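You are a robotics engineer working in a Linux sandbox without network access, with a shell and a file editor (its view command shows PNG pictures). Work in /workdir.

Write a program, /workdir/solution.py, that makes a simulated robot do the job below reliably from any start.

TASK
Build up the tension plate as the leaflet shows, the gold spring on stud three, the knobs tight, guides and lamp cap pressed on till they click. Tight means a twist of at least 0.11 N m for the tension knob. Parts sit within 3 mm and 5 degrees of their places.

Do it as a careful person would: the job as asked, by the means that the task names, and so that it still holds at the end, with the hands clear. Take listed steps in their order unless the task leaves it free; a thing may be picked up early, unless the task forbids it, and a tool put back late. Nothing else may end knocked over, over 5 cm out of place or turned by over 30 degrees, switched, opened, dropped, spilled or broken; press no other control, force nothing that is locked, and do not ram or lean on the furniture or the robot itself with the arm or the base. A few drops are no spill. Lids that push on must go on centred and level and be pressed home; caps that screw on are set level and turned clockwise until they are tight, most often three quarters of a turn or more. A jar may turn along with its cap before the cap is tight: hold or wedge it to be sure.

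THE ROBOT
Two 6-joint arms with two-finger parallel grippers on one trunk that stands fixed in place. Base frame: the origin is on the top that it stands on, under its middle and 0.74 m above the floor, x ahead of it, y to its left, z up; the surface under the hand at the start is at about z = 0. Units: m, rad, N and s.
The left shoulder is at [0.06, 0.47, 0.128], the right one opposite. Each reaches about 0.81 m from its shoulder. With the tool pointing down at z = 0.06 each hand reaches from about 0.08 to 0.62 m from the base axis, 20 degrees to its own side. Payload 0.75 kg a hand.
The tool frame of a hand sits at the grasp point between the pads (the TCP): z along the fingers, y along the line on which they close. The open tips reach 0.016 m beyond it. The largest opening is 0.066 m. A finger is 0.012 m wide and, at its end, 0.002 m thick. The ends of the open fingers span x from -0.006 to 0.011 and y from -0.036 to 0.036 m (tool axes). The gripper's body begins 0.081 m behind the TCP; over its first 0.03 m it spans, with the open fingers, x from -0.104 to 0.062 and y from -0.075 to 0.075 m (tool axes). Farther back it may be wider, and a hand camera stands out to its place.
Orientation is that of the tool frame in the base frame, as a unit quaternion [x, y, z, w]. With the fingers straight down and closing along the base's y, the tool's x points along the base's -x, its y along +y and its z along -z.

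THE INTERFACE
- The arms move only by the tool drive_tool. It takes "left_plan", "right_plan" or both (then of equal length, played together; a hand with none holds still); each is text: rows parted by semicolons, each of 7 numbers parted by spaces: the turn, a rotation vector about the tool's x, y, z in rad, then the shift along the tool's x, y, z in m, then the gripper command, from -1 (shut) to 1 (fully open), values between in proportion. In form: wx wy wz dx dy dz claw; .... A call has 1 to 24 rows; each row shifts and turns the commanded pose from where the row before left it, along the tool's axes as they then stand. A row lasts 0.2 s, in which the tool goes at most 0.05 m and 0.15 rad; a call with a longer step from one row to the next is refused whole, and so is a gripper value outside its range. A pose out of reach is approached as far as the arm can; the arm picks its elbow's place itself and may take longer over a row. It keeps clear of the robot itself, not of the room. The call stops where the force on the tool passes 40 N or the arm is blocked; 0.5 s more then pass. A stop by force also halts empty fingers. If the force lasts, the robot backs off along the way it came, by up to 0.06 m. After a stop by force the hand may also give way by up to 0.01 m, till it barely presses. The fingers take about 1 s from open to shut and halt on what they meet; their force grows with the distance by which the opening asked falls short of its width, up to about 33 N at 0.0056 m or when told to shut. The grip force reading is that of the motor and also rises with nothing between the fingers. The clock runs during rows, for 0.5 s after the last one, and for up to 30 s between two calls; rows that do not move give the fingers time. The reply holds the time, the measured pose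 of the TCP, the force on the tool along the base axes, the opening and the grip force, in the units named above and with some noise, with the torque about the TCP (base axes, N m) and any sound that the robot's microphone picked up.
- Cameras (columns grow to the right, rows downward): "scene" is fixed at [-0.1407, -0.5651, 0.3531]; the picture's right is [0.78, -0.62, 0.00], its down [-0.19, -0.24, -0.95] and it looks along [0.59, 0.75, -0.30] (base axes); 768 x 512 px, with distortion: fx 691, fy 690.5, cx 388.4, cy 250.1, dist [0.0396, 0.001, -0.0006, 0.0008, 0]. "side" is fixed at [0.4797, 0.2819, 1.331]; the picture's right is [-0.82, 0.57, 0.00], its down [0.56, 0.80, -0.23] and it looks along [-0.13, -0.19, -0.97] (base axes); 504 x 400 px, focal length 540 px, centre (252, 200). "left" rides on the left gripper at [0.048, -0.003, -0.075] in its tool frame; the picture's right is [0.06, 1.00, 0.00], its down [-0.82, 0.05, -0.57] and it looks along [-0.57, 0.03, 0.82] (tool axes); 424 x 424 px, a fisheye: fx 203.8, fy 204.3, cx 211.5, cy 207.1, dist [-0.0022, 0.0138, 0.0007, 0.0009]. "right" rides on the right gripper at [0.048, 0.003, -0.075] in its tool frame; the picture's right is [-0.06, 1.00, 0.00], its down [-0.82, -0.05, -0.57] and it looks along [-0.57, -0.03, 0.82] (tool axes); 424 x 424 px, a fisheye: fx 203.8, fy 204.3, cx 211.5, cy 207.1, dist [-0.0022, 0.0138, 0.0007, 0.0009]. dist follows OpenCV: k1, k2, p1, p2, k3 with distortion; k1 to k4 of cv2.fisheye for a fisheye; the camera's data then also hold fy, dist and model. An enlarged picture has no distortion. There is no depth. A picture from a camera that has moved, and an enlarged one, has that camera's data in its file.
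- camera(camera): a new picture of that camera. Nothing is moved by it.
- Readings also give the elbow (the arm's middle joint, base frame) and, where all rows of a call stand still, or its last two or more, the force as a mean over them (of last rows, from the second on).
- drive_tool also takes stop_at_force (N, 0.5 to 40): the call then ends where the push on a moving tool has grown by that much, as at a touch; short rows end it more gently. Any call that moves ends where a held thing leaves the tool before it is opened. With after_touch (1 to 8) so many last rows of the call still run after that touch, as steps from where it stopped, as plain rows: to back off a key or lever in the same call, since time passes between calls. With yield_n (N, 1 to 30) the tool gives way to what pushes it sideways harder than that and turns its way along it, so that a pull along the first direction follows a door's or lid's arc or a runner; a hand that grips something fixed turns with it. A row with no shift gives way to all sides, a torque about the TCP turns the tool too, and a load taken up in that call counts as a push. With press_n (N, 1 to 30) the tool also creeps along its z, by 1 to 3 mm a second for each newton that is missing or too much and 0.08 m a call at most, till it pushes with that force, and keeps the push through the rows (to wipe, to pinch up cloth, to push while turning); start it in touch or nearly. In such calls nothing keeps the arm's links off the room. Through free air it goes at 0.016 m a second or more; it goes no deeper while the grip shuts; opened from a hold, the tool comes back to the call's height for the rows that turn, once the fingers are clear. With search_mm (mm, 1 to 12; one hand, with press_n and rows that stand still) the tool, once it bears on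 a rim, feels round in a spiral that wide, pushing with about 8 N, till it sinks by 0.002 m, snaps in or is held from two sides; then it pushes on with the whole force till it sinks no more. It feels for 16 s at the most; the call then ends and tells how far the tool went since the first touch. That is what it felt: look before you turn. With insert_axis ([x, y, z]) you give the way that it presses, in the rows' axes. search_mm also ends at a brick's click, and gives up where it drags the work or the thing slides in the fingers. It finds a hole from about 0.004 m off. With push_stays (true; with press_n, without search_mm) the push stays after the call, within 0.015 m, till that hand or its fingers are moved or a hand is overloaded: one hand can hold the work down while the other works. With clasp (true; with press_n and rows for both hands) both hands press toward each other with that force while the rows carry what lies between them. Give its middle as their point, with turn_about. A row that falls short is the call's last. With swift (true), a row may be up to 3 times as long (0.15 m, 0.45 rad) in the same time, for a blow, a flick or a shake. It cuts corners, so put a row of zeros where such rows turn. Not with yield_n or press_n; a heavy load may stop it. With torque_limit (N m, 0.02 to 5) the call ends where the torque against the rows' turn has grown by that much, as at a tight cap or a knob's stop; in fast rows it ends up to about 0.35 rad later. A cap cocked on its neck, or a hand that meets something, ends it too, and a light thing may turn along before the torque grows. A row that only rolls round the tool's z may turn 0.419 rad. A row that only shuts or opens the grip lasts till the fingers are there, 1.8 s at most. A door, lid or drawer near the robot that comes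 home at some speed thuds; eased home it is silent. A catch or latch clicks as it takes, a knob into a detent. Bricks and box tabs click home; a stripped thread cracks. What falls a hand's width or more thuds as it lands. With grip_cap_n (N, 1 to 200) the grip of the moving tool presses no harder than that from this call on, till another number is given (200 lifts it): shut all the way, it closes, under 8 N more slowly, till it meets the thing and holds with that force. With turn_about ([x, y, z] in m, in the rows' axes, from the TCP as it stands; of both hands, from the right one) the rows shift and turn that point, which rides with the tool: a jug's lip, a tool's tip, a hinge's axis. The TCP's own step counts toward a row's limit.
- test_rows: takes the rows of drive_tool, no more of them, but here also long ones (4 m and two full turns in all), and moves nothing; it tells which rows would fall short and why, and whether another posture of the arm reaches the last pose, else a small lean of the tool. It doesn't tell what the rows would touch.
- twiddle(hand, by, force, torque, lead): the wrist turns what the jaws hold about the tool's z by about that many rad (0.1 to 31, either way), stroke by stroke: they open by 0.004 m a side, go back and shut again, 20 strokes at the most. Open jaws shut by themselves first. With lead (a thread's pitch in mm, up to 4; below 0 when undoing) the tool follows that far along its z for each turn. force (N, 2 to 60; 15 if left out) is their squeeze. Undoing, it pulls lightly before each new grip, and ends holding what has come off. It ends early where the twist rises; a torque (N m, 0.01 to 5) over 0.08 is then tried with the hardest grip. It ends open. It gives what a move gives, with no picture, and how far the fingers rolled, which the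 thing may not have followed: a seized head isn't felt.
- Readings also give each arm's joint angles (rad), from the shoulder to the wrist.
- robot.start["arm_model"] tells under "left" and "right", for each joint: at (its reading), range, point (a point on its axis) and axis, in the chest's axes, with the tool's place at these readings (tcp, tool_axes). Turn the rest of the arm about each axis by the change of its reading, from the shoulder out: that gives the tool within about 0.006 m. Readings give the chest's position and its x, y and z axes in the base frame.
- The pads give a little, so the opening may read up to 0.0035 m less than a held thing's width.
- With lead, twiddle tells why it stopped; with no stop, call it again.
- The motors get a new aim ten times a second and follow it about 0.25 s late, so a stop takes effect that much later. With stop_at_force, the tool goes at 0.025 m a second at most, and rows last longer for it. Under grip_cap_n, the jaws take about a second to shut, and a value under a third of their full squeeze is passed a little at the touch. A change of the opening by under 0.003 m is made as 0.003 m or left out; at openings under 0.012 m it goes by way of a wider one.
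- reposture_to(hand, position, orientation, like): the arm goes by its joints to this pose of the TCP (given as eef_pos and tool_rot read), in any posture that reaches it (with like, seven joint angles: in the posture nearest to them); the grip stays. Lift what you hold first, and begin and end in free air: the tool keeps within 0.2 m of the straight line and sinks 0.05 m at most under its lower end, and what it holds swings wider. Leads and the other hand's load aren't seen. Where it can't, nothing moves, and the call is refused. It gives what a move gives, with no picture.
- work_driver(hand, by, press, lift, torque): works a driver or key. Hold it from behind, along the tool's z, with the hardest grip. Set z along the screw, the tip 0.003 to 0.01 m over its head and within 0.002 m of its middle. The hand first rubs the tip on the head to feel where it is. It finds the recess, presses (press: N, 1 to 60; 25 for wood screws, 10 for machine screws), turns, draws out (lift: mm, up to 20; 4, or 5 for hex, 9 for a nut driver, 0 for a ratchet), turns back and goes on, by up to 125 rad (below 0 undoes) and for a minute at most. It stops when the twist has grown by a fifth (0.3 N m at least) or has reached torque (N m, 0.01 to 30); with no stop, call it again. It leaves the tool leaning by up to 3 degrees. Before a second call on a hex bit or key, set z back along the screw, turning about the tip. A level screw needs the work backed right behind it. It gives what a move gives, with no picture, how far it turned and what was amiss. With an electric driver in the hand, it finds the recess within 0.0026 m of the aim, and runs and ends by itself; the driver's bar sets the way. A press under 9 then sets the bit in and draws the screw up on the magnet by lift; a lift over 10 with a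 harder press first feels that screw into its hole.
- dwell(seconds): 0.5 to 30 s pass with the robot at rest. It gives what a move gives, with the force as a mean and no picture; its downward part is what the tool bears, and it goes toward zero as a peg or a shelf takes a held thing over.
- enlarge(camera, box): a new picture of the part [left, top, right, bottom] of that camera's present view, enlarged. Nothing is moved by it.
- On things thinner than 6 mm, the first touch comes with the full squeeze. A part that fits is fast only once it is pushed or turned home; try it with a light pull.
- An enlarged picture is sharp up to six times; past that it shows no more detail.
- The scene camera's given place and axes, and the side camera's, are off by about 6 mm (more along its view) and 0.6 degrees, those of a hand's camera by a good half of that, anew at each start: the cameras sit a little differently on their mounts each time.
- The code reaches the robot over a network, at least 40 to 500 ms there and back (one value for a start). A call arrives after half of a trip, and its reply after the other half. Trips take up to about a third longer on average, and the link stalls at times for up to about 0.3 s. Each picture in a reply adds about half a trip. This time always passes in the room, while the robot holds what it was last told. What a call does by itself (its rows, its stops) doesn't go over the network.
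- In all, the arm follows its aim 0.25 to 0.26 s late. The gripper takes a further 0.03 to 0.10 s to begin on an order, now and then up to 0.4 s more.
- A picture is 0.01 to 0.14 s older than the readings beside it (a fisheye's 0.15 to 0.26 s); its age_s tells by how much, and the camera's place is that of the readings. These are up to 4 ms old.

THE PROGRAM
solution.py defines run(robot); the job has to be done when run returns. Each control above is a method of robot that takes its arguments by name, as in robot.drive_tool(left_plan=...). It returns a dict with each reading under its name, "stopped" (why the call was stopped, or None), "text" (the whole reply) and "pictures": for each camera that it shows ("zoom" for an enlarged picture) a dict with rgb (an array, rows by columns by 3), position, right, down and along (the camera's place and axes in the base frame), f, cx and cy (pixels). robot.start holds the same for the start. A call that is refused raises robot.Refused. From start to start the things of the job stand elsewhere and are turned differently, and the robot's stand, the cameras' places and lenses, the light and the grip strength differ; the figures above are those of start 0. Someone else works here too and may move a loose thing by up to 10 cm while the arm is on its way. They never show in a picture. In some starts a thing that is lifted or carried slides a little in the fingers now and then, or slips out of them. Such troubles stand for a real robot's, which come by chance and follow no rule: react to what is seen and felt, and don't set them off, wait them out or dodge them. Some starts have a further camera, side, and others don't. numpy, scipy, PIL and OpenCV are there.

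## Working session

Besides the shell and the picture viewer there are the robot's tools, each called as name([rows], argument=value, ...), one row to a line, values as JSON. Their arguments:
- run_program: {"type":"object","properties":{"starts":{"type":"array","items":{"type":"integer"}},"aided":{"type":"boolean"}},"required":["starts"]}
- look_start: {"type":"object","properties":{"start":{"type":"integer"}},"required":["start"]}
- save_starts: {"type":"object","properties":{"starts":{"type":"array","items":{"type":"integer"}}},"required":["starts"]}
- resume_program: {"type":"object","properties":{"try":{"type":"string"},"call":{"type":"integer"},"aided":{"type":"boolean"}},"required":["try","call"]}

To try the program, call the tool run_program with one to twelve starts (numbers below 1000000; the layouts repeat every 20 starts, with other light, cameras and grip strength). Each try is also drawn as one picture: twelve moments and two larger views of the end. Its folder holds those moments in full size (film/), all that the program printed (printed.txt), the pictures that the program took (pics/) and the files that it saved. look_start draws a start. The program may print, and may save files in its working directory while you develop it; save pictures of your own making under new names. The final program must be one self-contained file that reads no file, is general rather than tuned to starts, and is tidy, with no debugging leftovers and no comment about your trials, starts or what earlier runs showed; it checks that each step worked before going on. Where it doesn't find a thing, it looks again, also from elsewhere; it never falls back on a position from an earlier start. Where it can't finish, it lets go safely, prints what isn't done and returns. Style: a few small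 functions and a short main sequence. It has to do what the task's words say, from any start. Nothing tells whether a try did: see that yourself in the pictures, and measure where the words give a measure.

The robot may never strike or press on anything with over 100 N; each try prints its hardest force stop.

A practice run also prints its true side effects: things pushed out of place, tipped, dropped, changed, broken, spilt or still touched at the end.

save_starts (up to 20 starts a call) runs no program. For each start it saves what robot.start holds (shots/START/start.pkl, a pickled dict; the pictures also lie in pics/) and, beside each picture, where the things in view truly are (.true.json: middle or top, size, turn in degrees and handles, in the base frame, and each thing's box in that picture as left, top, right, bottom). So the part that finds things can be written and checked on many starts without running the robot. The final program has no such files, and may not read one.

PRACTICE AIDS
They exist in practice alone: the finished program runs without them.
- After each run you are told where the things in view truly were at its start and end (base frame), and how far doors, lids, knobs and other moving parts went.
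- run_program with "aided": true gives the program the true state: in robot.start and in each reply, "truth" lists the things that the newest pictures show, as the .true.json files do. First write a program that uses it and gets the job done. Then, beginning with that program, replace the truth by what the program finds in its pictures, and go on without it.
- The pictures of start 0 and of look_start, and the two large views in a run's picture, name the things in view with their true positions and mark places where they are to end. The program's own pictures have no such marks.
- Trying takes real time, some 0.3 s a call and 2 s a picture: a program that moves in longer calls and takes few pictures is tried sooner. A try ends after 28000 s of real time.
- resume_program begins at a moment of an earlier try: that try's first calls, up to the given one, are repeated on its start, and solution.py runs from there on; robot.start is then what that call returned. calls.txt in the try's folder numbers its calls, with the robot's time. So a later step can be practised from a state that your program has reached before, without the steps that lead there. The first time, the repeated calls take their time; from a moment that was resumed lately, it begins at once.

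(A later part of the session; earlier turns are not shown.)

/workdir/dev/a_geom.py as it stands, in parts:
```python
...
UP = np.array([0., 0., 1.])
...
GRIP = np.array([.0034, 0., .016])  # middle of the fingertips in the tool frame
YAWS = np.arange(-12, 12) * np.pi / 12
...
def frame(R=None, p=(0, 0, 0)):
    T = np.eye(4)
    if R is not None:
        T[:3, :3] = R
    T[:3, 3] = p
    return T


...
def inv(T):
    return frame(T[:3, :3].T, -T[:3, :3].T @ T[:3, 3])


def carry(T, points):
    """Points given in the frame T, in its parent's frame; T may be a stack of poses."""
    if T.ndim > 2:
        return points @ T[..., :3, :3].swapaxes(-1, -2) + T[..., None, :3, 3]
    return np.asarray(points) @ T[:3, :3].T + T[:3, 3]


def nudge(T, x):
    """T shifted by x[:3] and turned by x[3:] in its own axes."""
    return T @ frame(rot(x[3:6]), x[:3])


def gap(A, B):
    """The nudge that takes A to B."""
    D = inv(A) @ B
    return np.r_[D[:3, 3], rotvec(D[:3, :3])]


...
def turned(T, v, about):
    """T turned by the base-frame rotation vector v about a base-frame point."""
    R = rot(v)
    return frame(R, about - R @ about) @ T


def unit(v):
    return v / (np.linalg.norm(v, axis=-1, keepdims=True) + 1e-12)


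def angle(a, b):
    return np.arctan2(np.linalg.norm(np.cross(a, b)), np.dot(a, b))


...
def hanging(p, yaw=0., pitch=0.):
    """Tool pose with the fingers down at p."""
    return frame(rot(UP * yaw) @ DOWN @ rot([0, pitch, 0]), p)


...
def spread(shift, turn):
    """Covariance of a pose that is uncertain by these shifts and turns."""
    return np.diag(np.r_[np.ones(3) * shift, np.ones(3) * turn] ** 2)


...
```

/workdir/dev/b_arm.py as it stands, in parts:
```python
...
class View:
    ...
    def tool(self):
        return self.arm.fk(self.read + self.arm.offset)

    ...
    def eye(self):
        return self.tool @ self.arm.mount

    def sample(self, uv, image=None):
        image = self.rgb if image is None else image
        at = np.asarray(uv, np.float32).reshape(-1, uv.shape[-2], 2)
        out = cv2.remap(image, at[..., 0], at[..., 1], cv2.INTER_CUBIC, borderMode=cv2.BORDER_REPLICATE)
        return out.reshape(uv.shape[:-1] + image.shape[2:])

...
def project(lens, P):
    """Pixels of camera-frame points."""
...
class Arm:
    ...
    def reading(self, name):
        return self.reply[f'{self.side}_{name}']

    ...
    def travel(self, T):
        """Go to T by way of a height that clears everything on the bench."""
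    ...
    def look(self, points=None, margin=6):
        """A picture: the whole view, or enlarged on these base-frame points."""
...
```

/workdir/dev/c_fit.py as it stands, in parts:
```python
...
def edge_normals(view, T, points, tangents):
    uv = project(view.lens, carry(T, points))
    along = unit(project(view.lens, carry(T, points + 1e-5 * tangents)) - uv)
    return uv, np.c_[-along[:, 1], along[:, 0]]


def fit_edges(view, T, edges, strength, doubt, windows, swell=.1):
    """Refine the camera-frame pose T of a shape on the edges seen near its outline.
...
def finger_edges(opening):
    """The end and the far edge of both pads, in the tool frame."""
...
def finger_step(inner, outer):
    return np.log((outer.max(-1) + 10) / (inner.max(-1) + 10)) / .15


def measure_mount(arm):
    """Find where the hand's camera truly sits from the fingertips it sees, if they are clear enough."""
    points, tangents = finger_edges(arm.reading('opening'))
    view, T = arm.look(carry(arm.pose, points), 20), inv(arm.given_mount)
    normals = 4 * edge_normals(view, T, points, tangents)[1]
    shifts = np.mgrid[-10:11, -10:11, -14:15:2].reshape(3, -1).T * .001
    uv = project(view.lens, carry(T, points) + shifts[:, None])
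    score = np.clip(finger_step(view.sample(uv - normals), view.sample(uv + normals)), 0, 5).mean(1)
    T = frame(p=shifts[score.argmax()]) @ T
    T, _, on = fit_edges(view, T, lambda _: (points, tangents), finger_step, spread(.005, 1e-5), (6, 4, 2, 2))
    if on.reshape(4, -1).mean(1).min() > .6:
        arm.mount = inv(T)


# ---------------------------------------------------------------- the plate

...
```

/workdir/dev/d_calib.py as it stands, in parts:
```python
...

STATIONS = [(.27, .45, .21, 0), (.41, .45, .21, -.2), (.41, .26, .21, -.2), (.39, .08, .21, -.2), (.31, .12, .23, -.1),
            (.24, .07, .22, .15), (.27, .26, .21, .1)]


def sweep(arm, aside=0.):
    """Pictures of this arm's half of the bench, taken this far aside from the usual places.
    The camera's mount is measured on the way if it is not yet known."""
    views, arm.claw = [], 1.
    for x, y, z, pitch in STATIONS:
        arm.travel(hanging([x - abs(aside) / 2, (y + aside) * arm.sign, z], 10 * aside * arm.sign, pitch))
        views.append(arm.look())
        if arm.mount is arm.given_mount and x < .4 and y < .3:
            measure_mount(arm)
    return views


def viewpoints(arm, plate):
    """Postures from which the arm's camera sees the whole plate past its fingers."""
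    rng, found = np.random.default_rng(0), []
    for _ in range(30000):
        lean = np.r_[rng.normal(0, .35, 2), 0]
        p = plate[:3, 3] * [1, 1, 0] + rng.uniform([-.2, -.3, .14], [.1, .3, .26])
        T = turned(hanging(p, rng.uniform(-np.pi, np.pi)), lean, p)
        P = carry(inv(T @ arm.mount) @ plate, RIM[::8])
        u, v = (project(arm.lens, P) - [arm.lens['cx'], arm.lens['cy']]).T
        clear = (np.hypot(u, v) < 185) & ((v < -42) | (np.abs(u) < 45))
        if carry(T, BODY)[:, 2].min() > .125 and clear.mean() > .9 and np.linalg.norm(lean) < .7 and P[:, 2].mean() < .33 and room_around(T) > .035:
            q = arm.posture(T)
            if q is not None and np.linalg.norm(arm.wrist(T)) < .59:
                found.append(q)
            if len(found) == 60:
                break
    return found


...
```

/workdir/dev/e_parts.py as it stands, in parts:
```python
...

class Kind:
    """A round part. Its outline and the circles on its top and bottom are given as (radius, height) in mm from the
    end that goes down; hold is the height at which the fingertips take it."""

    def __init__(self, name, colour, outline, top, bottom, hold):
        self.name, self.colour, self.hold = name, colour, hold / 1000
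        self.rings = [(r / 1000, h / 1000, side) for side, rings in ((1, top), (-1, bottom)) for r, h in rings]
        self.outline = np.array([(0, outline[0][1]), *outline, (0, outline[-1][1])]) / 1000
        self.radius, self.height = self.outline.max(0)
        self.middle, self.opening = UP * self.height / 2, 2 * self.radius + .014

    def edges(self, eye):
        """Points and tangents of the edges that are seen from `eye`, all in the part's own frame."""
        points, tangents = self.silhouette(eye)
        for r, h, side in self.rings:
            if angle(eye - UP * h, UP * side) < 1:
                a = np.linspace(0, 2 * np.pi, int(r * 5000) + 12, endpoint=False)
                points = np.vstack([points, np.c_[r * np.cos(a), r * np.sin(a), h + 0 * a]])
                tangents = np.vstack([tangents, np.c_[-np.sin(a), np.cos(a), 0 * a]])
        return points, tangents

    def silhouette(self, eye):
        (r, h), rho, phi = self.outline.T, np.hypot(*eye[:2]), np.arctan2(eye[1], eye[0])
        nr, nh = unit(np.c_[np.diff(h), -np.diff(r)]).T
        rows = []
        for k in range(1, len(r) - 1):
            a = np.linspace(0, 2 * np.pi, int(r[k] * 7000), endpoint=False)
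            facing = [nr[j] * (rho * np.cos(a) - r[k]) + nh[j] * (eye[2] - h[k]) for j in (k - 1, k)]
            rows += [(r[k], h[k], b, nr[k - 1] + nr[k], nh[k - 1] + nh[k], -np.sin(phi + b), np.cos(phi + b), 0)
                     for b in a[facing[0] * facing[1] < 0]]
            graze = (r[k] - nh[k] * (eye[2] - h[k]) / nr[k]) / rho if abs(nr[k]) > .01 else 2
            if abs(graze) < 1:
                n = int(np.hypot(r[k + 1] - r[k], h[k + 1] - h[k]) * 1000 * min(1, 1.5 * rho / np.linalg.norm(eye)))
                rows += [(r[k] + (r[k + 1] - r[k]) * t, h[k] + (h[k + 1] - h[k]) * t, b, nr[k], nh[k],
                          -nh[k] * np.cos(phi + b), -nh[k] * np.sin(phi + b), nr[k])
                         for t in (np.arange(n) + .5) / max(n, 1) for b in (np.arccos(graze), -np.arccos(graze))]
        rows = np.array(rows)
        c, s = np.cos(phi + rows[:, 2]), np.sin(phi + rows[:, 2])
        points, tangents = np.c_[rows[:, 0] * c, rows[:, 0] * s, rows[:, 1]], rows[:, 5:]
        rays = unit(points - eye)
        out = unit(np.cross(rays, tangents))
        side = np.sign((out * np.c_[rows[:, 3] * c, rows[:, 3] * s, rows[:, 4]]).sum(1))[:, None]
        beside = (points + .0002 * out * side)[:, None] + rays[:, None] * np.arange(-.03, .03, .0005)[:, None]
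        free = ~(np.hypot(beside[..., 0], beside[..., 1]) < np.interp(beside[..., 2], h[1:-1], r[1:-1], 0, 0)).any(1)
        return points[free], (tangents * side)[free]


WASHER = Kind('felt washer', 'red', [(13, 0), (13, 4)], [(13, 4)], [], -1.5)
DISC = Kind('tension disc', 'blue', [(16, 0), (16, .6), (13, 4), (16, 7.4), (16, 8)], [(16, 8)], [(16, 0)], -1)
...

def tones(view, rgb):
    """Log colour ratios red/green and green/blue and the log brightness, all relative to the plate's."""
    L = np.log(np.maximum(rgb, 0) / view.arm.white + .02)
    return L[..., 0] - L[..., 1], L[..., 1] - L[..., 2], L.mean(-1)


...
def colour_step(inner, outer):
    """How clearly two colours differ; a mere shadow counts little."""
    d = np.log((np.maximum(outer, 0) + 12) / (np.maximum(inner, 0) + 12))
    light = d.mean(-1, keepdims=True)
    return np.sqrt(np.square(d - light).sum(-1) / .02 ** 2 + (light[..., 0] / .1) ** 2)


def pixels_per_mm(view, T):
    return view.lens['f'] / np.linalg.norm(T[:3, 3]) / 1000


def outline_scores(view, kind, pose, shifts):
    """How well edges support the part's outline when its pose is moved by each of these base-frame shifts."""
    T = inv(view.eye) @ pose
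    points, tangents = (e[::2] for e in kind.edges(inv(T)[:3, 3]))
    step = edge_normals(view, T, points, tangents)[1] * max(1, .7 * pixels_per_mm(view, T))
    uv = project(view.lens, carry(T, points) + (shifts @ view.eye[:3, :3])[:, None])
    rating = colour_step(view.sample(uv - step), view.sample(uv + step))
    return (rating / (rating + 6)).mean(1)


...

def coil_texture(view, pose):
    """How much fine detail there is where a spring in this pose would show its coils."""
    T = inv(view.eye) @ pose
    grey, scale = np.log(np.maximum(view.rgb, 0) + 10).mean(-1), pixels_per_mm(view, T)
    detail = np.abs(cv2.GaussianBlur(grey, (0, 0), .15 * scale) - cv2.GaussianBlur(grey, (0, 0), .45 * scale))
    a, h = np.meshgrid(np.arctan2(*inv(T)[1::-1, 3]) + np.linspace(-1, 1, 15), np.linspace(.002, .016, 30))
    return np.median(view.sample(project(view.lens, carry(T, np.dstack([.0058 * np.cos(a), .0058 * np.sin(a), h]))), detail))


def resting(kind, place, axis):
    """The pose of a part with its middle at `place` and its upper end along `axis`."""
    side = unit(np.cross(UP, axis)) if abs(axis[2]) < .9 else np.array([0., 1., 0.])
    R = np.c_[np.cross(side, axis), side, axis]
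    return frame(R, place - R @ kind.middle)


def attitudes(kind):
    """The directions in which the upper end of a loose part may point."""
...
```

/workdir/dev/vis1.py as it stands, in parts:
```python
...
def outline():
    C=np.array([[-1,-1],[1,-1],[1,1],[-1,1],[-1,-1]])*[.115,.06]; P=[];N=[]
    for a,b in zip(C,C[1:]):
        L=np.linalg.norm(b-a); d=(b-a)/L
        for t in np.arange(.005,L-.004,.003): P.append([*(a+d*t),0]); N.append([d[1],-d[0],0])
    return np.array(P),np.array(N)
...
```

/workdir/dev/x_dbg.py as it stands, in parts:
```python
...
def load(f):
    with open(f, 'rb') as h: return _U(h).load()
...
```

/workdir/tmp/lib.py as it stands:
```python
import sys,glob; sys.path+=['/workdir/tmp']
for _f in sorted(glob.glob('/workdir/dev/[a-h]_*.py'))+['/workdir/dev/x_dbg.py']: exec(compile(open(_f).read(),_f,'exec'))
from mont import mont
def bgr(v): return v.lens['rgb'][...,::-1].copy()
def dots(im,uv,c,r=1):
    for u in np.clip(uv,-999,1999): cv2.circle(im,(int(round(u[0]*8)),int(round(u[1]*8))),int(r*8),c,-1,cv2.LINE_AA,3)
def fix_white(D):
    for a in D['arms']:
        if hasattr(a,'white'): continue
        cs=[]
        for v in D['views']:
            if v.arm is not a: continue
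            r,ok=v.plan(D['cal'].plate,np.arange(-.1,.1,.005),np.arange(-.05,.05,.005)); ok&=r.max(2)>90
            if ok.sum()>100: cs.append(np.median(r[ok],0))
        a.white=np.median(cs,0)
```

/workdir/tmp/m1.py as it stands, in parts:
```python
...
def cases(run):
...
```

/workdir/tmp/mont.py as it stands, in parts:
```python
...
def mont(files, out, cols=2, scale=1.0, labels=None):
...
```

View /workdir/tmp/o.png

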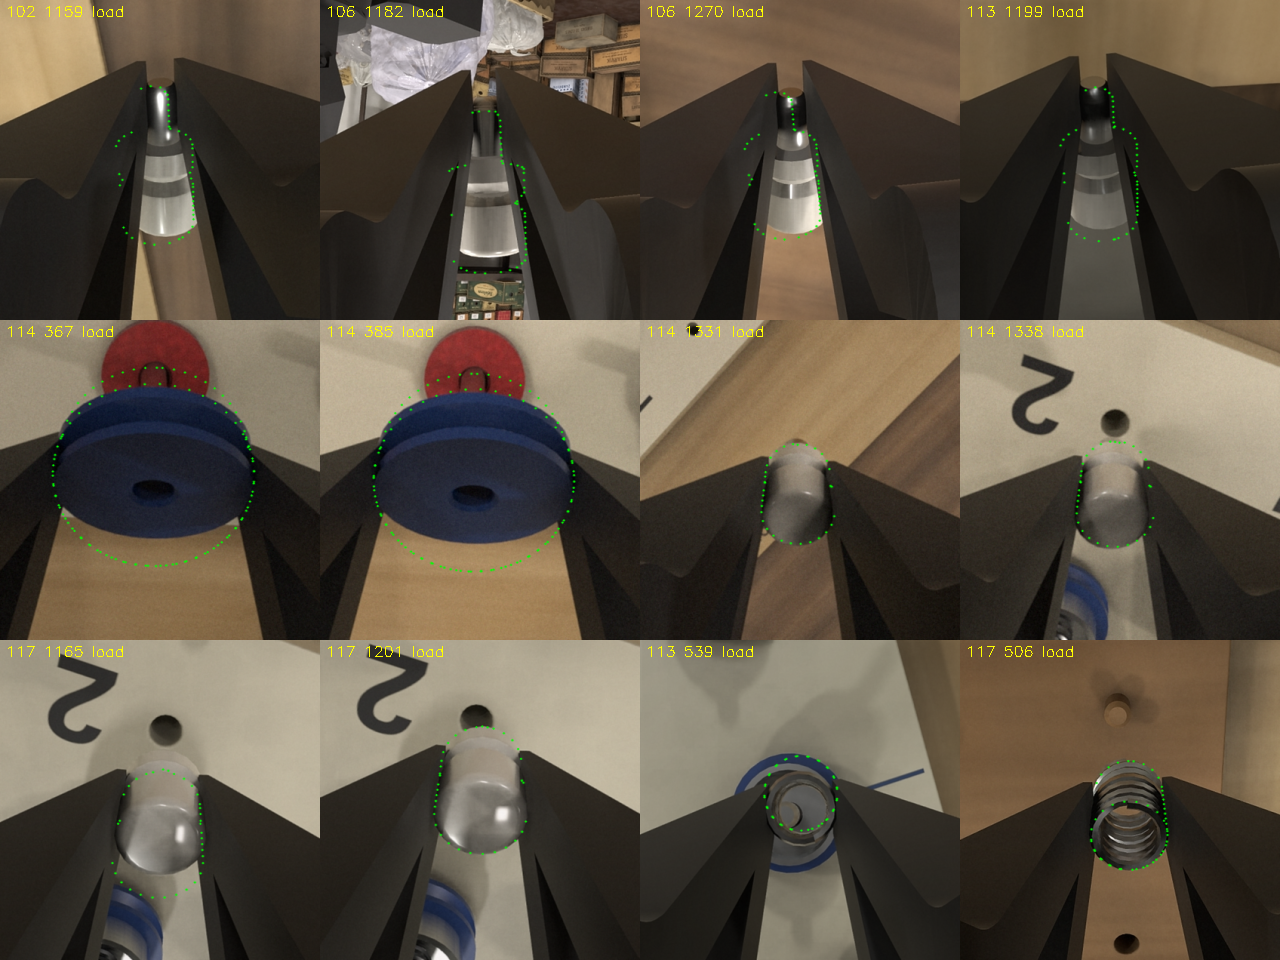

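```bash
cd /workdir && awk '/next thread guide in hole 2/,/next thread guide in hole 3/' runs/030_start104/dbg.txt | grep -v -E "plate|route|grasp| at " | cut -c1-200; grep -h -E "  top | down .* of [0-9]\.|inspect thread|inspect lamp" runs/030_start1{02,13,17,06}/dbg.txt | cut -c1-150 | awk 'NR<75'
```

```text
[1252 2795] DONE; next thread guide in hole 2 real 4244 cpu 59
[1259 2817] measured thread guide spot [ 493.12 -195.46   20.  ] foot [ 507.7  -183.77   16.16] axis [-0.78 -0.63 -0.02] [0.28 0.54]
[1269 2835]    load thread guide [ 2.04  0.45 15.43] change [-0.46  0.45 -0.19  1.2   0.56 -0.  ] 0.61 0.0047
[1272 2844]    load thread guide [ 2.21  0.69 15.77] change [-0.38  0.24  0.04 -0.66  0.42 -0.  ] 0.77 0.0043
[1277 2854]    offered [-4.47 -1.96  1.34  0.08 -0.66 -0.  ] 0.76
[1292 2892]    load thread guide [ 4.58 -0.13 29.99] change [-0.51 -0.13 -0.55  0.33 -0.08  0.  ] 0.66 0.0113
[1292 2892]   insert left cost 0.1 stretch 0.497 lean 0
[1298 2906]    load thread guide [ 4.66 -0.37 30.29] change [-0.08 -0.24 -0.3  -0.46  0.86 -0.  ] 0.46 0.0113
[1303 2915]    felt [ 7.11 -4.27 -0.02] []
[1310 2927]    gate [-0.5  -0.31  1.74] tilt [ 0.18 -1.28]
[1313 2931]    down [ 0.27 -1.34  0.14] of 9.2 [-0.1, 0.1, 0.1] STOP
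[1314 2949]    search [ 0.29  0.14 -3.59] ['the left tool went since the first touch: [-0.0012, 0.0032, -0.0039]']
[1314 2949]    down [ 0.29  0.14 -3.59] of 9.2 [-1.3, 0.0, 6.8] None
[1322 2964]   inspect thread guide left [ 0.31  0.52  5.97 -1.83 -1.14 -0.  ] 0.78
[1330 2980]    top left lean 1 [ 0.69 -2.35  7.8 ] [ 1.9  -0.9   7.4   0.05 -0.06 -0.03]
[1331 2982]    press 8 [ 0.99 -2.25  7.7 ] [-0.83 -0.79  5.85 -0.07 -0.07 -0.01] []
[1332 2984]    press 13 [ 2.23 -2.62  7.4 ] [ 0.78 -0.76 12.52  0.   -0.06 -0.03] []
[1333 2986]    press 18 [ 2.58 -2.79  7.29] [ 0.03 -1.28 16.85  0.09 -0.1   0.04] []
[1334 2988]    press 23 [ 3.23 -2.99  7.17] [ 0.7   0.18 22.33  0.06 -0.17 -0.02] []
[1335 2991]    press 28 [ 3.22 -2.99  7.07] [ 0.53 -1.5  26.01  0.05 -0.17 -0.03] []
[1336 2993]    press 32 [ 3.68 -3.27  6.86] [-0.72  0.55 29.92  0.13 -0.17 -0.03] []
[1337 2995]    press 36 [ 3.7  -3.63  6.52] [ 0.41 -0.49 35.18  0.12 -0.23 -0.02] []
[1345 3009]   inspect thread guide left [ 0.48  0.5   4.95  2.22  2.7  -0.  ] 0.69
[1345 3009] TROUBLE thread guide in hole 2 the thread guide does not sit home
[1359 3049]   inspect thread guide left [ 2.32 -1.42  5.37 -1.44 -0.95 -0.  ] 0.48
[1366 3064]    top left lean 0 [-0.45 -0.8   7.2 ] [ 0.8   0.8   0.1   0.03  0.04 -0.02]
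[1367 3066]    press 8 [-0.04 -0.44  7.22] [-0.89 -0.16  6.03 -0.02  0.06 -0.06] []
[1368 3068]    press 13 [-0.12  0.07  7.42] [-0.39  0.36 12.64  0.02 -0.03 -0.02] []
[1369 3070]    press 18 [-2.59  1.52  6.32] [-2.07  1.78 16.83  0.05 -0.07 -0.03] []
[1370 3072]    press 23 [-3.63  2.24  5.84] [-0.32  1.16 24.68  0.14  0.   -0.04] []
[1371 3074]    press 28 [-3.69  2.53  5.68] [-1.52  1.59 27.61  0.06 -0.02 -0.01] []
[1372 3076]    press 32 [-3.87  3.1   5.25] [-0.42  0.29 31.99  0.05 -0.01 -0.05] []
[1373 3079]    press 36 [-4.15  3.4   5.05] [-0.14  0.78 33.04 -0.03 -0.1  -0.03] []
[1381 3094]   inspect thread guide left [ 0.16  0.08  5.17 -0.18 -1.06 -0.  ] 0.6
[1381 3094] TROUBLE thread guide in hole 2 the thread guide does not sit home
[1395 3135]   inspect thread guide left [ 0.51  0.65  3.17 -0.84 -2.43  0.  ] 0.76
[1403 3151]    top left lean 0 [-0.24 -0.15  4.9 ] [-0.1   1.    1.7   0.04 -0.01 -0.01]
[1404 3153]    press 8 [-0.3   0.41  4.91] [-0.76 -0.25  2.19 -0.07 -0.06  0.03] []
[1405 3156]    press 13 [0.1  0.24 4.44] [-0.17 -0.41 14.08  0.08 -0.06  0.  ] []
[1406 3158]    press 18 [-0.35  0.76  2.28] [-0.07 -1.11 15.76 -0.05 -0.08 -0.02] ['heard: snap']
[1413 3170]   inspect thread guide left [ 0.14  0.57  0.84 -0.1  -1.44 -0.01] 0.61
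[1413 3170] DONE; next thread guide in hole 3 real 4768 cpu 64
[787 1425]    down [-0.2  -0.76 -2.05] of 3.2 [1.4, -1.7, 0.0] None
[890 1655]    down [ 0.93 -0.4  -3.76] of 3.2 [2.1, 1.9, 1.4] None
[1049 1972]    down [ 0.21 -0.19 -3.68] of 3.2 [1.1, 2.1, 3.5] None
[1201 2279]    down [ 0.22 -0.27 -5.46] of 9.2 [-2.5, 5.2, 12.8] None
[1211 2295]   inspect thread guide left [ 0.44 -0.59  3.65 -1.71  0.02 -0.  ] 0.76
[1221 2309]    top left lean 1 [-0.16 -0.57  3.12] [-0.6  -0.9   7.1   0.04  0.07  0.08]
[1234 2330]   inspect thread guide left [ 0.32 -0.7  -0.94  0.18 -0.08  0.  ] 0.77
[1315 2488]    down [ 0.97 -1.14  0.05] of 9.2 [-1.1, 1.9, 12.3] None
[1316 2505]    down [ 0.83  0.34 -5.34] of 9.2 [0.8, -2.0, 9.1] None
[1326 2521]   inspect thread guide left [-0.37 -0.71  3.44 -2.18 -0.54 -0.01] 0.7
[1336 2536]    top left lean 1 [-0.5  -0.5   2.96] [-2.3   1.5   0.1  -0.06 -0.05  0.02]
[1348 2554]   inspect thread guide left [-0.48 -0.79 -1.35  0.61 -0.64 -0.  ] 0.68
[1438 2726]    down [ 0.02  0.13 -4.58] of 9.2 [-1.1, -3.7, 9.9] None
[1448 2742]   inspect thread guide right [ 0.37  0.38  5.72  2.    0.66 -0.  ] 0.63
[1460 2766]    top right lean 1 [0.34 1.62 4.04] [-0.4  -0.3   6.7   0.04  0.04 -0.01]
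[1472 2785]   inspect thread guide right [ 0.56  0.46  0.39 -0.15  1.91 -0.  ] 0.71
[1504 2837]    down [ 1.6   0.75 -7.86] of 9.2 [0.8, 1.3, 9.8] None
[1514 2854]   inspect lamp cap right [-0.81  0.71  3.08 -0.01  0.    0.  ] 0.81
[1526 2873]    top right lean 0 [-0.07  0.07 -1.04] [ 1.2   1.4   0.2  -0.01  0.07  0.03]
[1539 2891]   inspect lamp cap right [-0.68  0.46  1.79 -0.05 -0.04  0.  ] 0.79
[665 1185]    down [ 0.26 -0.11 -3.37] of 3.2 [2.3, -0.2, 2.6] None
[787 1424]    down [-0.11  1.16 -0.71] of 3.2 [0.1, -1.5, 6.1] None
[788 1434]    down [ 0.74  0.58 -3.93] of 3.2 [0.6, 1.3, -2.9] STOP
[898 1675]    down [-0.22  0.29 -3.61] of 3.2 [2.2, 1.3, 3.0] None
[1058 1990]    down [ 0.68 -0.84 -3.5 ] of 9.2 [-2.8, 3.0, 11.4] None
[1068 2006]   inspect thread guide left [ 0.62 -0.27  5.98 -0.81 -0.02 -0.  ] 0.7
[1077 2018]    top left lean 1 [-0.52 -1.56  7.35] [-0.2  -0.7  -0.1  -0.07 -0.02 -0.04]
[1091 2040]   inspect thread guide left [ 0.53 -0.45  0.17  0.38 -3.03 -0.  ] 0.7
[1151 2152]    down [ 0.62  0.02 -4.82] of 9.2 [-2.1, 2.8, 10.4] None
[1160 2166]   inspect thread guide left [ 0.33 -0.22  4.78  1.14  0.11  0.  ] 0.75
[1169 2178]    top left lean 1 [0.08 0.04 5.18] [ 1.1   0.    1.   -0.03  0.02  0.03]
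[1181 2197]   inspect thread guide left [ 0.12 -0.37 -0.27  0.27 -2.82 -0.01] 0.7
[1223 2299]   inspect thread guide left [ 1.98 -1.8   8.2  -0.37  0.21  0.  ] 0.09
[1262 2394]   inspect thread guide left [ 2.01 -2.07  8.22 -0.18 -0.47  0.  ] 0.08
[1320 2498]    down [ 1.1  -1.08 -0.11] of 9.2 [-2.5, 1.2, 11.9] None
[1321 2511]    down [-0.02 -0.17 -4.57] of 9.2 [-0.4, 0.6, -0.3] STOP
[1330 2525]   inspect thread guide left [-0.09 -0.44  5.6  -0.03 -0.85 -0.  ] 0.69
[1338 2537]    top left lean 1 [-0.91 -1.01  6.19] [ 0.9  -1.7   6.1   0.   -0.03 -0.04]
[1351 2558]   inspect thread guide left [-0.07 -0.69  0.19 -0.14  0.8   0.  ] 0.63
[1381 2600]    down [-0.02  1.08 -7.82] of 9.2 [-2.8, 5.3, 4.6] None
[1392 2624]   inspect lamp cap right [-0.28  0.42  2.21  0.36 -0.12 -0.  ] 0.82
[1403 2637]    top right lean 0 [-0.68  0.51 -0.4 ] [-1.3  -1.4   4.2   0.05 -0.02 -0.05]
[1414 2656]   inspect lamp cap right [-0.47  0.53  0.97  0.31 -0.1  -0.  ] 0.78
[631 1194]    down [ 0.15 -0.6  -1.33] of 3.2 [0.9, -0.2, -0.4] STOP
[632 1211]    down [ 0.24 -0.61 -4.32] of 3.2 [1.5, -2.5, 6.5] None
[747 1485]    down [ 0.73 -0.84 -1.24] of 3.2 [-4.6, -0.5, 8.7] None
[748 1494]    down [ 0.07 -0.96 -3.94] of 3.2 [1.3, -1.4, -0.7] STOP
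[881 1811]    down [ 0.66 -0.86 -1.39] of 3.2 [0.4, -2.2, 3.6] None
[882 1818]    down [ 0.5  -1.03 -4.12] of 3.2 [1.4, -1.5, -2.6] STOP
[1061 2226]    down [ 1.11 -1.46 -5.22] of 9.2 [0.0, -0.6, 0.3] STOP
[1069 2238]   inspect thread guide left [-0.5  -0.45  4.52 -1.23 -1.38  0.  ] 0.81
[1077 2252]    top left lean 0 [-0.23 -0.52  6.46] [-2.   -1.6   0.7  -0.02  0.01  0.02]
[1091 2276]   inspect thread guide left [-0.63 -0.23  0.74 -1.   -2.17 -0.01] 0.6
[1178 2471]    down [ 0.6  -0.06 -0.09] of 9.2 [-1.2, 0.3, 0.4] STOP
[1179 2489]    down [ 1.9  -1.9  -0.17] of 9.2 [-1.6, 0.8, 7.7] None
[1196 2512]    down [ 0.04 -0.04 -0.09] of 9.2 [-0.1, 0.6, -0.1] STOP
[1197 2530]    down [ 3.42 -4.51 -0.05] of 9.2 [0.5, 0.4, 0.7] None
[1214 2554]    down [ 0.66  0.51 -0.07] of 9.2 [-0.6, -0.1, 0.9] STOP
[1215 2571]    down [-0.93 -0.32 -4.71] of 9.2 [-1.7, 2.5, 7.8] None
[1224 2590]   inspect thread guide left [ 0.07 -0.48  5.16 -3.68 -1.   -0.01] 0.8
[1232 2604]    top left lean 0 [-0.11 -1.11  6.57] [-0.6   0.6   5.1  -0.02  0.07  0.  ]
[1244 2626]   inspect thread guide left [ 0.12  0.06 -0.11 -0.45 -0.72  0.  ] 0.72
[1309 2762]    down [ 0.98 -1.02 -3.88] of 9.2 [-1.3, 1.6, 9.4] None
[1318 2776]   inspect thread guide left [-0.1  -0.55  5.46 -0.78 -0.61 -0.  ] 0.77
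[1328 2799]    top left lean 1 [0.22 0.24 6.56] [ 0.9   1.5   2.4  -0.03  0.02 -0.01]
[1341 2821]   inspect thread guide left [ 0.07 -0.67  0.42 -1.   -2.03 -0.  ] 0.81
[1372 2871]    down [ 0.33  0.49 -8.67] of 9.2 [-2.0, 1.0, 7.0] None
[1381 2884]   inspect lamp cap left [-1.35 -0.4   2.22 -0.05 -0.16 -0.  ] 0.83
[1392 2900]    top left lean 0 [ 1.08 -0.02 -0.05] [-0.4   0.2   3.    0.01  0.09 -0.02]
[1404 2920]   inspect lamp cap left [-1.05 -0.51  1.22 -0.03 -0.1  -0.  ] 0.85
[693 1389]    down [ 0.54  0.41 -1.83] of 3.2 [2.1, -3.2, 0.6] None
[694 1407]    down [-0.75 -0.32 -5.02] of 3.2 [-5.4, 5.5, 6.1] None
[845 1757]    down [-0.24 -0.23 -3.39] of 3.2 [0.7, 0.5, 4.5] None
[1037 2209]    down [ 0.3  -0.5  -1.59] of 3.2 [0.2, -1.3, 0.6] None
```

```bash
cd /workdir && python3 - <<'E'
import re
def sub(f,a,b,n=1):
    s=open(f).read(); assert s.count(a)>=1,(f,a); open(f,'w').write(s.replace(a,b) if n==0 else s.replace(a,b,n))
def between(f,a,b,new):
    s=open(f).read(); i=s.index(a); j=s.index(b,i) if b else len(s); open(f,'w').write(s[:i]+new+s[j:])

# ---- mount
between('dev/c_fit.py','def measure_mount','# ---------------------------------------------------------------- the plate','''def measure_mount(arm):
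    """The nudges of the given mount to where the hand's camera truly sits: one if it sees its fingertips clearly."""
    points, tangents = finger_edges(arm.reading('opening'))
    view, T = arm.look(carry(arm.pose, points), 20), inv(arm.given_mount)
    normals = 4 * edge_normals(view, T, points, tangents)[1]
    shifts = np.mgrid[-10:11, -10:11, -20:21:2].reshape(3, -1).T * .001
    uv = project(view.lens, carry(T, points) + shifts[:, None])
    score = np.clip(finger_step(view.sample(uv - normals), view.sample(uv + normals)), 0, 5).mean(1)
    doubt, roll = spread(.005, 1e-5), .012 * unit(arm.given_mount[:3, 3] - GRIP)
    doubt[3:, 3:] += np.outer(roll, roll)
    T, _, on = fit_edges(view, frame(p=shifts[score.argmax()]) @ T, lambda _: (points, tangents), finger_step, doubt, (8, 6, 4, 2, 2))
    return [gap(arm.given_mount, inv(T))] * bool(on.reshape(4, -1).mean(1).min() > .6)


''')
between('dev/d_calib.py','STATIONS =','def viewpoints','''STATIONS = [(.27, .45, .21, 0), (.41, .45, .21, -.2), (.41, .26, .21, -.2), (.39, .08, .21, -.2), (.31, .12, .23, -.1),
            (.24, .07, .22, .15), (.15, .22, .21, .1), (.27, .26, .21, .1)]


def sweep(arm, aside=0.):
    """Pictures of this arm's half of the bench, taken this far aside from the usual places.
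    The camera's mount is measured on the way if it is not yet known."""
    views, nudges, arm.claw = [], [], 1.
    for x, y, z, pitch in STATIONS:
        arm.travel(hanging([x - abs(aside) / 2, (y + aside) * arm.sign, z], 10 * aside * arm.sign, pitch))
        views.append(arm.look())
        if arm.mount is arm.given_mount and x < .4 and len(nudges) < 3:
            nudges += measure_mount(arm)
    if nudges:
        arm.mount = nudge(arm.given_mount, np.mean(nudges, axis=0))
    return views


''')

# ---- parts
between('dev/e_parts.py','class Kind:','    def silhouette','''class Kind:
    """A round part. Its outline and the circles on its top and bottom are given as (radius, height) in mm from the
    end that goes down; hold is the height at which the fingertips take it, tone its colour as `tones` gives it."""

    def __init__(self, name, colour, tone, outline, top, bottom, hold):
        self.name, self.colour, self.tone, self.hold = name, colour, np.array(tone), hold / 1000
        self.rings = [(r / 1000, h / 1000, side) for side, rings in ((1, top), (-1, bottom)) for r, h in rings]
        self.outline = np.array([(0, outline[0][1]), *outline, (0, outline[-1][1])]) / 1000
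        self.radius, self.height = self.outline.max(0)
        self.middle, self.opening = UP * self.height / 2, 2 * self.radius + .014

    def edges(self, eye, width=1.):
        """Points and tangents of the edges that are seen from `eye`, all in the part's own frame.
        Of a part between the fingers only this width along y is seen."""
        points, tangents = self.silhouette(eye)
        a = np.linspace(0, 2 * np.pi, 60, endpoint=False)
        for r, h, side in self.rings:
            if angle(eye - UP * h, UP * side) < 1:
                points = np.vstack([points, np.c_[r * np.cos(a), r * np.sin(a), h + 0 * a]])
                tangents = np.vstack([tangents, np.c_[-np.sin(a), np.cos(a), 0 * a]])
        seen = np.abs(points[:, 1]) < width / 2
        return points[seen], tangents[seen]

''')
sub('dev/e_parts.py','for t in (np.arange(n) + .5) / max(n, 1) for b in (np.arccos(graze), -np.arccos(graze))]','for b in (np.arccos(graze), -np.arccos(graze)) for t in (np.arange(n) + .5) / max(n, 1)]')
between('dev/e_parts.py',"WASHER = Kind",'def tones','''WASHER = Kind('felt washer', 'red', (.94, -.09, -.85), [(13, 0), (13, 4)], [(13, 4)], [(13, 0)], -1.5)
DISC = Kind('tension disc', 'blue', (-.33, -.62, -.85), [(16, 0), (16, .6), (13, 4), (16, 7.4), (16, 8)], [(16, 8)], [(16, 0)], -1)
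SEAT = Kind('spring seat', 'neutral', (0, -.08, -.5), [(13, 0), (13, 8)], [(13, 8), (3.3, 2.1)], [(13, 0), (3.6, 0)], 0)
SPRING = Kind('silver spring', 'neutral', (.08, .08, -.85), [(5.95, .7), (5.95, 17.3)], [(5.95, 17.3)], [(5.95, .7)], 9.5)
GOLD = Kind('gold spring', 'gold', (.37, 1.2, -1.4), [(5.95, .7), (5.95, 17.3)], [(5.95, 17.3)], [(5.95, .7)], 9.5)
KNOB = Kind('tension knob', 'neutral', (0, -.07, -1.4), [(12, 0), (12, 15.5), (10.1, 18.5)], [(10.1, 18.5)], [(12, 0), (3.6, 0)], 5)
GUIDE = Kind('thread guide', 'neutral', (0, -.05, .05), [(2, 0), (2.7, 1), (2.7, 10), (6.5, 10.01), (6.5, 14), (4.9, 16),
                                                        (6.5, 18), (6.5, 26.1), (5.7, 26.9)], [], [], 14)
CAP = Kind('lamp cap', 'green', (-.96, .7, -.95), [(9.5, 0), (9.5, 9), (8.75, 13.8), (6.1, 17.1), (3.1, 19.2)],
           [(8.75, 13.8)], [(9.5, 0), (6.5, 0)], 4)
SPRINGS = (SPRING, GOLD)
EITHER_WAY_UP = (WASHER, DISC, *SPRINGS)
LYING = [np.array([np.cos(yaw), np.sin(yaw), 0]) for yaw in YAWS]
TILTED = [np.array([np.sin(tilt) * np.cos(yaw), np.sin(tilt) * np.sin(yaw), np.cos(tilt)]) for tilt in np.radians(np.arange(18, 180, 18))
          for yaw in np.linspace(0, 2 * np.pi, round(20 * np.sin(tilt)), endpoint=False)]


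''')
between('dev/e_parts.py','def outline_scores','def coil_texture','''def sight_axes(view, point):
    """Two base-frame directions across the camera's line of sight on a point, and the one along it."""
    sight = unit(point - view.eye[:3, 3])
    across = unit(np.cross(view.eye[:3, 1], sight))
    return np.c_[across, np.cross(sight, across), sight]


def outline_scores(view, kind, poses, shifts, width):
    """How well edges support the part's outline in each of these poses, moved by each of these base-frame shifts.
    Shifts that look the same to within a millimetre are rated together."""
    middle = carry(poses[0], kind.middle)
    axes = sight_axes(view, middle)
    seen = shifts @ axes
    seen = seen[:, :2] / (1 + seen[:, 2:] / np.linalg.norm(middle - view.eye[:3, 3]))
    cells, index = np.unique(np.round(seen, 3) @ [1, 1j], return_inverse=True)
    moves, scores = np.c_[cells.real, cells.imag] @ axes[:, :2].T @ view.eye[:3, :3], []
    for T in inv(view.eye) @ poses:
        points, tangents = (e[::2] for e in kind.edges(inv(T)[:3, 3], width))
        step = edge_normals(view, T, points, tangents)[1] * max(1, .7 * pixels_per_mm(view, T))
        uv = project(view.lens, carry(T, points) + moves[:, None])
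        rating = colour_step(view.sample(uv - step), view.sample(uv + step))
        scores.append((rating / (rating + 6)).mean(1)[index])
    return np.array(scores)


def fit_part(views, kind, pose, doubt, width):
    """Refine a part's base-frame pose on each view in turn; also gives the share of its edges that was found."""
    shares = []
    for view in views:
        T = inv(view.eye) @ pose
        scale = pixels_per_mm(view, T)
        T, doubt, on = fit_edges(view, T, lambda T: kind.edges(inv(T)[:3, 3], width), colour_step, doubt,
                                 [max(1.5, mm * scale) for mm in (1.2, .8, .5, .4)], .08 * scale)
        pose, doubt = view.eye @ T, doubt + spread(.0005, .002)
        shares.append(on.mean())
    return pose, np.mean(shares)


def match_part(views, kind, poses, span, axes=np.eye(3), tilt=(.02, .02), width=1.):
    """The best fit within `span` (along these axes) of any of the poses, and the share of its edges found.
    The part may be turned by about `tilt` round its x and y."""
    grid = np.stack(np.meshgrid(*[np.arange(-round(s * 1000), round(s * 1000) + 1) / 1000 for s in span]), -1).reshape(-1, 3)
    scores = np.mean([outline_scores(view, kind, poses, grid @ axes.T, width) for view in views], axis=0)
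    scores -= .02 * np.square(grid / span).sum(1)
    fits = []
    for k in np.argsort(-scores.max(1))[:4]:
        doubt = spread(0, (*tilt, 1e-4))
        shift = poses[k][:3, :3].T @ axes * np.minimum(np.divide(span, 2), .001)
        doubt[:3, :3] = shift @ shift.T
        fits.append(fit_part(views, kind, frame(p=axes @ grid[scores[k].argmax()]) @ poses[k], doubt, width))
    return max(fits, key=lambda fit: fit[1])


def locate_part(views, kind, place):
    """The pose of a part that rests in any way near this place, and the share of its edges that was found."""
    def match(axes, span):
        return match_part(views, kind, [resting(kind, place, axis) for axis in axes], span, tilt=(.12, .12))

    either, near = kind in EITHER_WAY_UP, (.004, .004, .005)
    level = [[UP] + [-UP] * (not either), LYING[:12] if either else LYING]
    fits = [match(axes, (.013, .013, .02)) for axes in level]
    place = carry(max(fits, key=lambda fit: fit[1])[0], kind.middle)
    fits += [match(axes, near) for axes in level]
    if max(share for _, share in fits) < .6:
        pose, share = match([axis for axis in TILTED if axis[2] > 0 or not either], (.007, .007, .009))
        fits.append((pose, share - .05))
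    dbg('    fits', np.array([f[1] for f in fits]))
    pose, share = max(fits, key=lambda fit: fit[1])
    axis = pose[:3, 2]
    axis = UP * np.sign(axis[2]) if abs(axis[2]) > .99 else unit(axis * [1, 1, 0]) if abs(axis[2]) < .14 else axis
    return resting(kind, carry(pose, kind.middle), axis * (-1 if either and axis[2] < 0 else 1)), share


def locate_load(view, kind, load, opening):
    """The tool-frame pose of a held part, which may have slid or swung between the pads from this one,
    and the share of its edges that was found."""
    def match(swings, tilt):
        poses = [view.tool @ turned(load, [0, by, 0], GRIP - .004 * UP) for by in swings]
        pose, share = match_part([view], kind, poses, (.0004, .005, .0004), axes, (.01, tilt), opening)
        return inv(view.tool) @ pose, share

    sight = unit(carry(view.tool @ load, kind.middle) - view.eye[:3, 3])
    axes = np.c_[view.tool[:3, 1], np.cross(sight, view.tool[:3, 1]), sight]
    fit = match([0], .02)
    swung = match(np.arange(-6, 7) * .12, .06) if fit[1] < .6 else fit
    return swung if swung[1] > fit[1] + .15 else fit


def looks_like(views, kind, pose):
    """Whether the pictures show the part's colour, and a spring's coils, where it would be in this pose."""
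    colours = []
    for view in views:
        T = inv(view.eye) @ pose
        inside = .7 * kind.edges(inv(T)[:3, 3])[0] + .3 * kind.middle
        colours.append(view.sample(project(view.lens, carry(T, inside))))
    miss = (np.median(tones(views[0], np.vstack(colours)), axis=1) - kind.tone) / (.2, .25, .6)
    dbg('    tone', miss)
    return np.abs(miss).max() < 1 + .6 * (kind is GOLD) and (kind not in SPRINGS or shows_coils(views, pose))


def shows_coils(views, pose):
    return np.mean([coil_texture(view, pose) for view in views]) > .028


''')
between('dev/e_parts.py','def resting',None,'''def resting(kind, place, axis):
    """The pose of a part with its middle at `place` and its upper end along `axis`."""
    side = unit(np.cross(UP, axis)) if abs(axis[2]) < .99 else np.array([0., 1., 0.])
    R = np.c_[np.cross(side, axis), side, axis]
    return frame(R, place - R @ kind.middle)


''')
E
cat > tmp/l1.py <<'E'
exec(open('tmp/lib.py').read())
def dbg(*a): print(*a,end=' ')
C=load('tmp/cases.pkl'); rng=np.random.default_rng(0)
k=int(sys.argv[1]); m=int(sys.argv[2])
for run,n,d in C[k::m]:
    views,kind,_,old=d; t=time.time()
    place=carry(old,kind.middle)+rng.uniform(-1,1,3)*[.009,.009,.014]
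    print(run[5:-9],n,kind.name,end=' ')
    pose,share=locate_part(views,kind,place); ok=looks_like(views,kind,pose)
    dp=(carry(pose,kind.middle)-carry(old,kind.middle))*1e3; da=np.degrees(angle(pose[:3,2],old[:3,2]))
    print('=>',round(share,2),ok,dp,round(da),pose[:3,2],'t',round(time.time()-t,1),'BAD' if np.abs(dp).max()>1.6 or da>6 or not ok else '',flush=True)
E
(OMP_NUM_THREADS=1 timeout 550 python3 tmp/l1.py 0 4 > tmp/l1a.txt 2>&1 &  OMP_NUM_THREADS=1 timeout 550 python3 tmp/l1.py 1 4 > tmp/l1b.txt 2>&1; wait); cat tmp/l1a.txt tmp/l1b.txt | wc -l; head -12 tmp/l1a.txt | cut -c1-200; echo; grep -h BAD tmp/l1?.txt | cut -c1-200
```

```text
127
029_start0 100 felt washer     fits [0.79 0.35 0.78 0.37]     tone [ 0.01 -0.    0.05] => 0.79 True [ 0.07 -0.01  0.2 ] 0 [0. 0. 1.] t 0.5 
029_start11 97 felt washer     fits [0.78 0.29 0.76 0.26]     tone [-0.07  0.08 -0.21] => 0.78 True [-0.   -0.01 -0.03] 0 [0. 0. 1.] t 0.5 
029_start11 298 tension knob     fits [0.55 0.25 0.56 0.27 0.24]     tone [-0.1  -0.1   0.67] => 0.56 True [0.02 0.   0.2 ] 0 [0. 0. 1.] t 2.0 
029_start15 98 felt washer     fits [0.81 0.2  0.75 0.25]     tone [ 0.06 -0.02  0.02] => 0.81 True [ 0.04 -0.01  0.17] 0 [0. 0. 1.] t 0.4 
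029_start15 287 tension knob     fits [0.57 0.31 0.57 0.36 0.27]     tone [-0.16 -0.07  0.11] => 0.57 True [-0.44 -1.48  1.01] 0 [0. 0. 1.] t 1.8 
029_start15 565 lamp cap     fits [0.71 0.3  0.7  0.3 ]     tone [ 0.16 -0.04 -0.22] => 0.71 True [-0.05  0.07  0.61] 1 [0. 0. 1.] t 0.7 
029_start16 243 silver spring     fits [0.53 0.21 0.66 0.25]     tone [-0.06 -0.26  0.  ] => 0.66 True [-0.64  1.3   3.2 ] 1 [0. 0. 1.] t 0.4 BAD
029_start3 96 felt washer     fits [0.72 0.16 0.73 0.18]     tone [ 0.03  0.03 -0.11] => 0.73 True [-0.01  0.    0.02] 0 [0. 0. 1.] t 0.4 
029_start3 394 tension knob     fits [0.24 0.21 0.39 0.18 0.2 ]     tone [-0.1  -0.07 -0.2 ] => 0.39 True [-0.07 -0.26 -0.19] 0 [0. 0. 1.] t 1.9 
029_start7 158 felt washer     fits [0.69 0.28 0.69 0.38]     tone [-0.03 -0.07  0.22] => 0.69 True [ 0.1  -0.09  0.5 ] 0 [0. 0. 1.] t 0.4 
029_start7 318 felt washer     fits [0.73 0.26 0.67 0.31]     tone [-0.03 -0.08  0.33] => 0.73 True [ 0.14 -0.11  0.61] 0 [0. 0. 1.] t 0.4 
029_start8 194 spring seat     fits [0.84 0.24 0.84 0.2 ]     tone [-0.11 -0.01 -0.46] => 0.84 True [-0.03  0.01 -0.11] 0 [0. 0. 1.] t 0.8 

029_start16 243 silver spring     fits [0.53 0.21 0.66 0.25]     tone [-0.06 -0.26  0.  ] => 0.66 True [-0.64  1.3   3.2 ] 1 [0. 0. 1.] t 0.4 BAD
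029_start9 239 silver spring     fits [0.37 0.33 0.42 0.3  0.42]     tone [-0.13 -0.31  0.01] => 0.42 False [-2.24 -3.55  5.15] 21 [0.19 0.27 0.94] t 0.8 BAD
030_start101 619 silver spring     fits [0.29 0.38 0.32 0.38 0.3 ]     tone [0.02 0.1  0.4 ] => 0.38 True [0.65 0.07 0.37] 90 [ 0.73 -0.69 -0.  ] t 0.8 BAD
030_start101 838 silver spring     fits [0.34 0.4  0.31 0.37 0.31]     tone [-0.01 -0.07  0.41] => 0.4 True [-1.25 -0.5   0.83] 11 [ 0.82 -0.57  0.  ] t 0.8 BAD
030_start107 262 felt washer     fits [0.3  0.36 0.37 0.33 0.76]     tone [-0.04  0.01 -0.04] => 0.76 True [ 0.  -1.   0.3] 25 [0.21 0.37 0.9 ] t 1.0 BAD
030_start107 417 felt washer     fits [0.52 0.32 0.41 0.36 0.78]     tone [ 0.09  0.03 -0.33] => 0.78 True [0.14 0.12 0.35] 25 [0.21 0.37 0.9 ] t 1.0 BAD
029_start8 244 silver spring     fits [0.52 0.17 0.42 0.18 0.33]     tone [-0.09 -0.32 -0.1 ] => 0.52 True [-0.32 -1.45  5.38] 1 [0. 0. 1.] t 0.8 BAD
030_start101 477 silver spring     fits [0.41 0.26 0.41 0.25 0.39]     tone [ 0.16  0.01 -0.16] => 0.41 True [ 0.78  1.37 -2.18] 0 [0. 0. 1.] t 0.8 BAD
030_start101 678 silver spring     fits [0.28 0.41 0.28 0.36 0.29]     tone [-0.03 -0.05  0.25] => 0.41 True [ 1.52 -0.98 -1.27] 91 [ 0.67 -0.75 -0.  ] t 0.8 BAD
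030_start101 902 silver spring     fits [0.35 0.4  0.34 0.35 0.33]     tone [-0.13 -0.1   0.35] => 0.4 True [ 0.11 -0.08  0.07] 8 [ 0.36 -0.93 -0.  ] t 0.8 BAD
030_start102 667 gold spring     fits [0.68 0.26 0.65 0.22]     tone [ 0.27  1.78 -0.48] => 0.68 False [0.11 0.08 0.33] 1 [0. 0. 1.] t 0.4 BAD
030_start104 577 gold spring     fits [0.42 0.38 0.49 0.34 0.43]     tone [ 0.06  0.58 -0.2 ] => 0.49 True [ 0.36  0.96 -3.09] 1 [0. 0. 1.] t 0.8 BAD
030_start106 546 silver spring     fits [0.29 0.21 0.3  0.19 0.45]     tone [ 0.02 -0.17  0.01] => 0.45 True [-0.55 -0.05 -0.81] 16 [0.16 0.21 0.96] t 0.8 BAD
030_start114 252 tension disc     fits [0.56 0.37 0.59 0.37 0.5 ]     tone [-0.15 -0.07  0.17] => 0.59 True [-0.29  0.22  0.2 ] 7 [-0.13  0.08  0.99] t 1.4 BAD
```

```bash
cd /workdir && cat > tmp/l2.py <<'E'
exec(open('tmp/lib.py').read())
C=[c for c in load('tmp/cases.pkl') if c[2][1] in SPRINGS]
print(len(C))
ims=[]
def filled(view,place):
    scale=view.lens['f']/np.linalg.norm(place-view.eye[:3,3])/1000
    L=np.log(np.maximum(view.rgb,0)+12)
    disc=lambda mm: cv2.getStructuringElement(cv2.MORPH_ELLIPSE,(int(mm*scale)|1,)*2)
    hi=cv2.morphologyEx(L,cv2.MORPH_CLOSE,disc(4)); lo=cv2.morphologyEx(L,cv2.MORPH_OPEN,disc(4))
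    return (hi-lo).mean(-1),scale
for run,n,d in C[::3][:18]:
    v=d[0][n%2]
    f,s=filled(v,d[3][:3,3])
    ims+=[cv2.resize(bgr(v)[60:-60,60:-60],(212,212),interpolation=cv2.INTER_AREA),cv2.resize(cv2.applyColorMap(np.clip(f*200,0,255).astype(np.uint8),cv2.COLORMAP_JET)[60:-60,60:-60],(212,212),interpolation=cv2.INTER_AREA)]
print(s)
mont(ims,'tmp/o.png',6,1.0)
E
python3 tmp/l2.py
```

```text
43
4.7738711752155565
```

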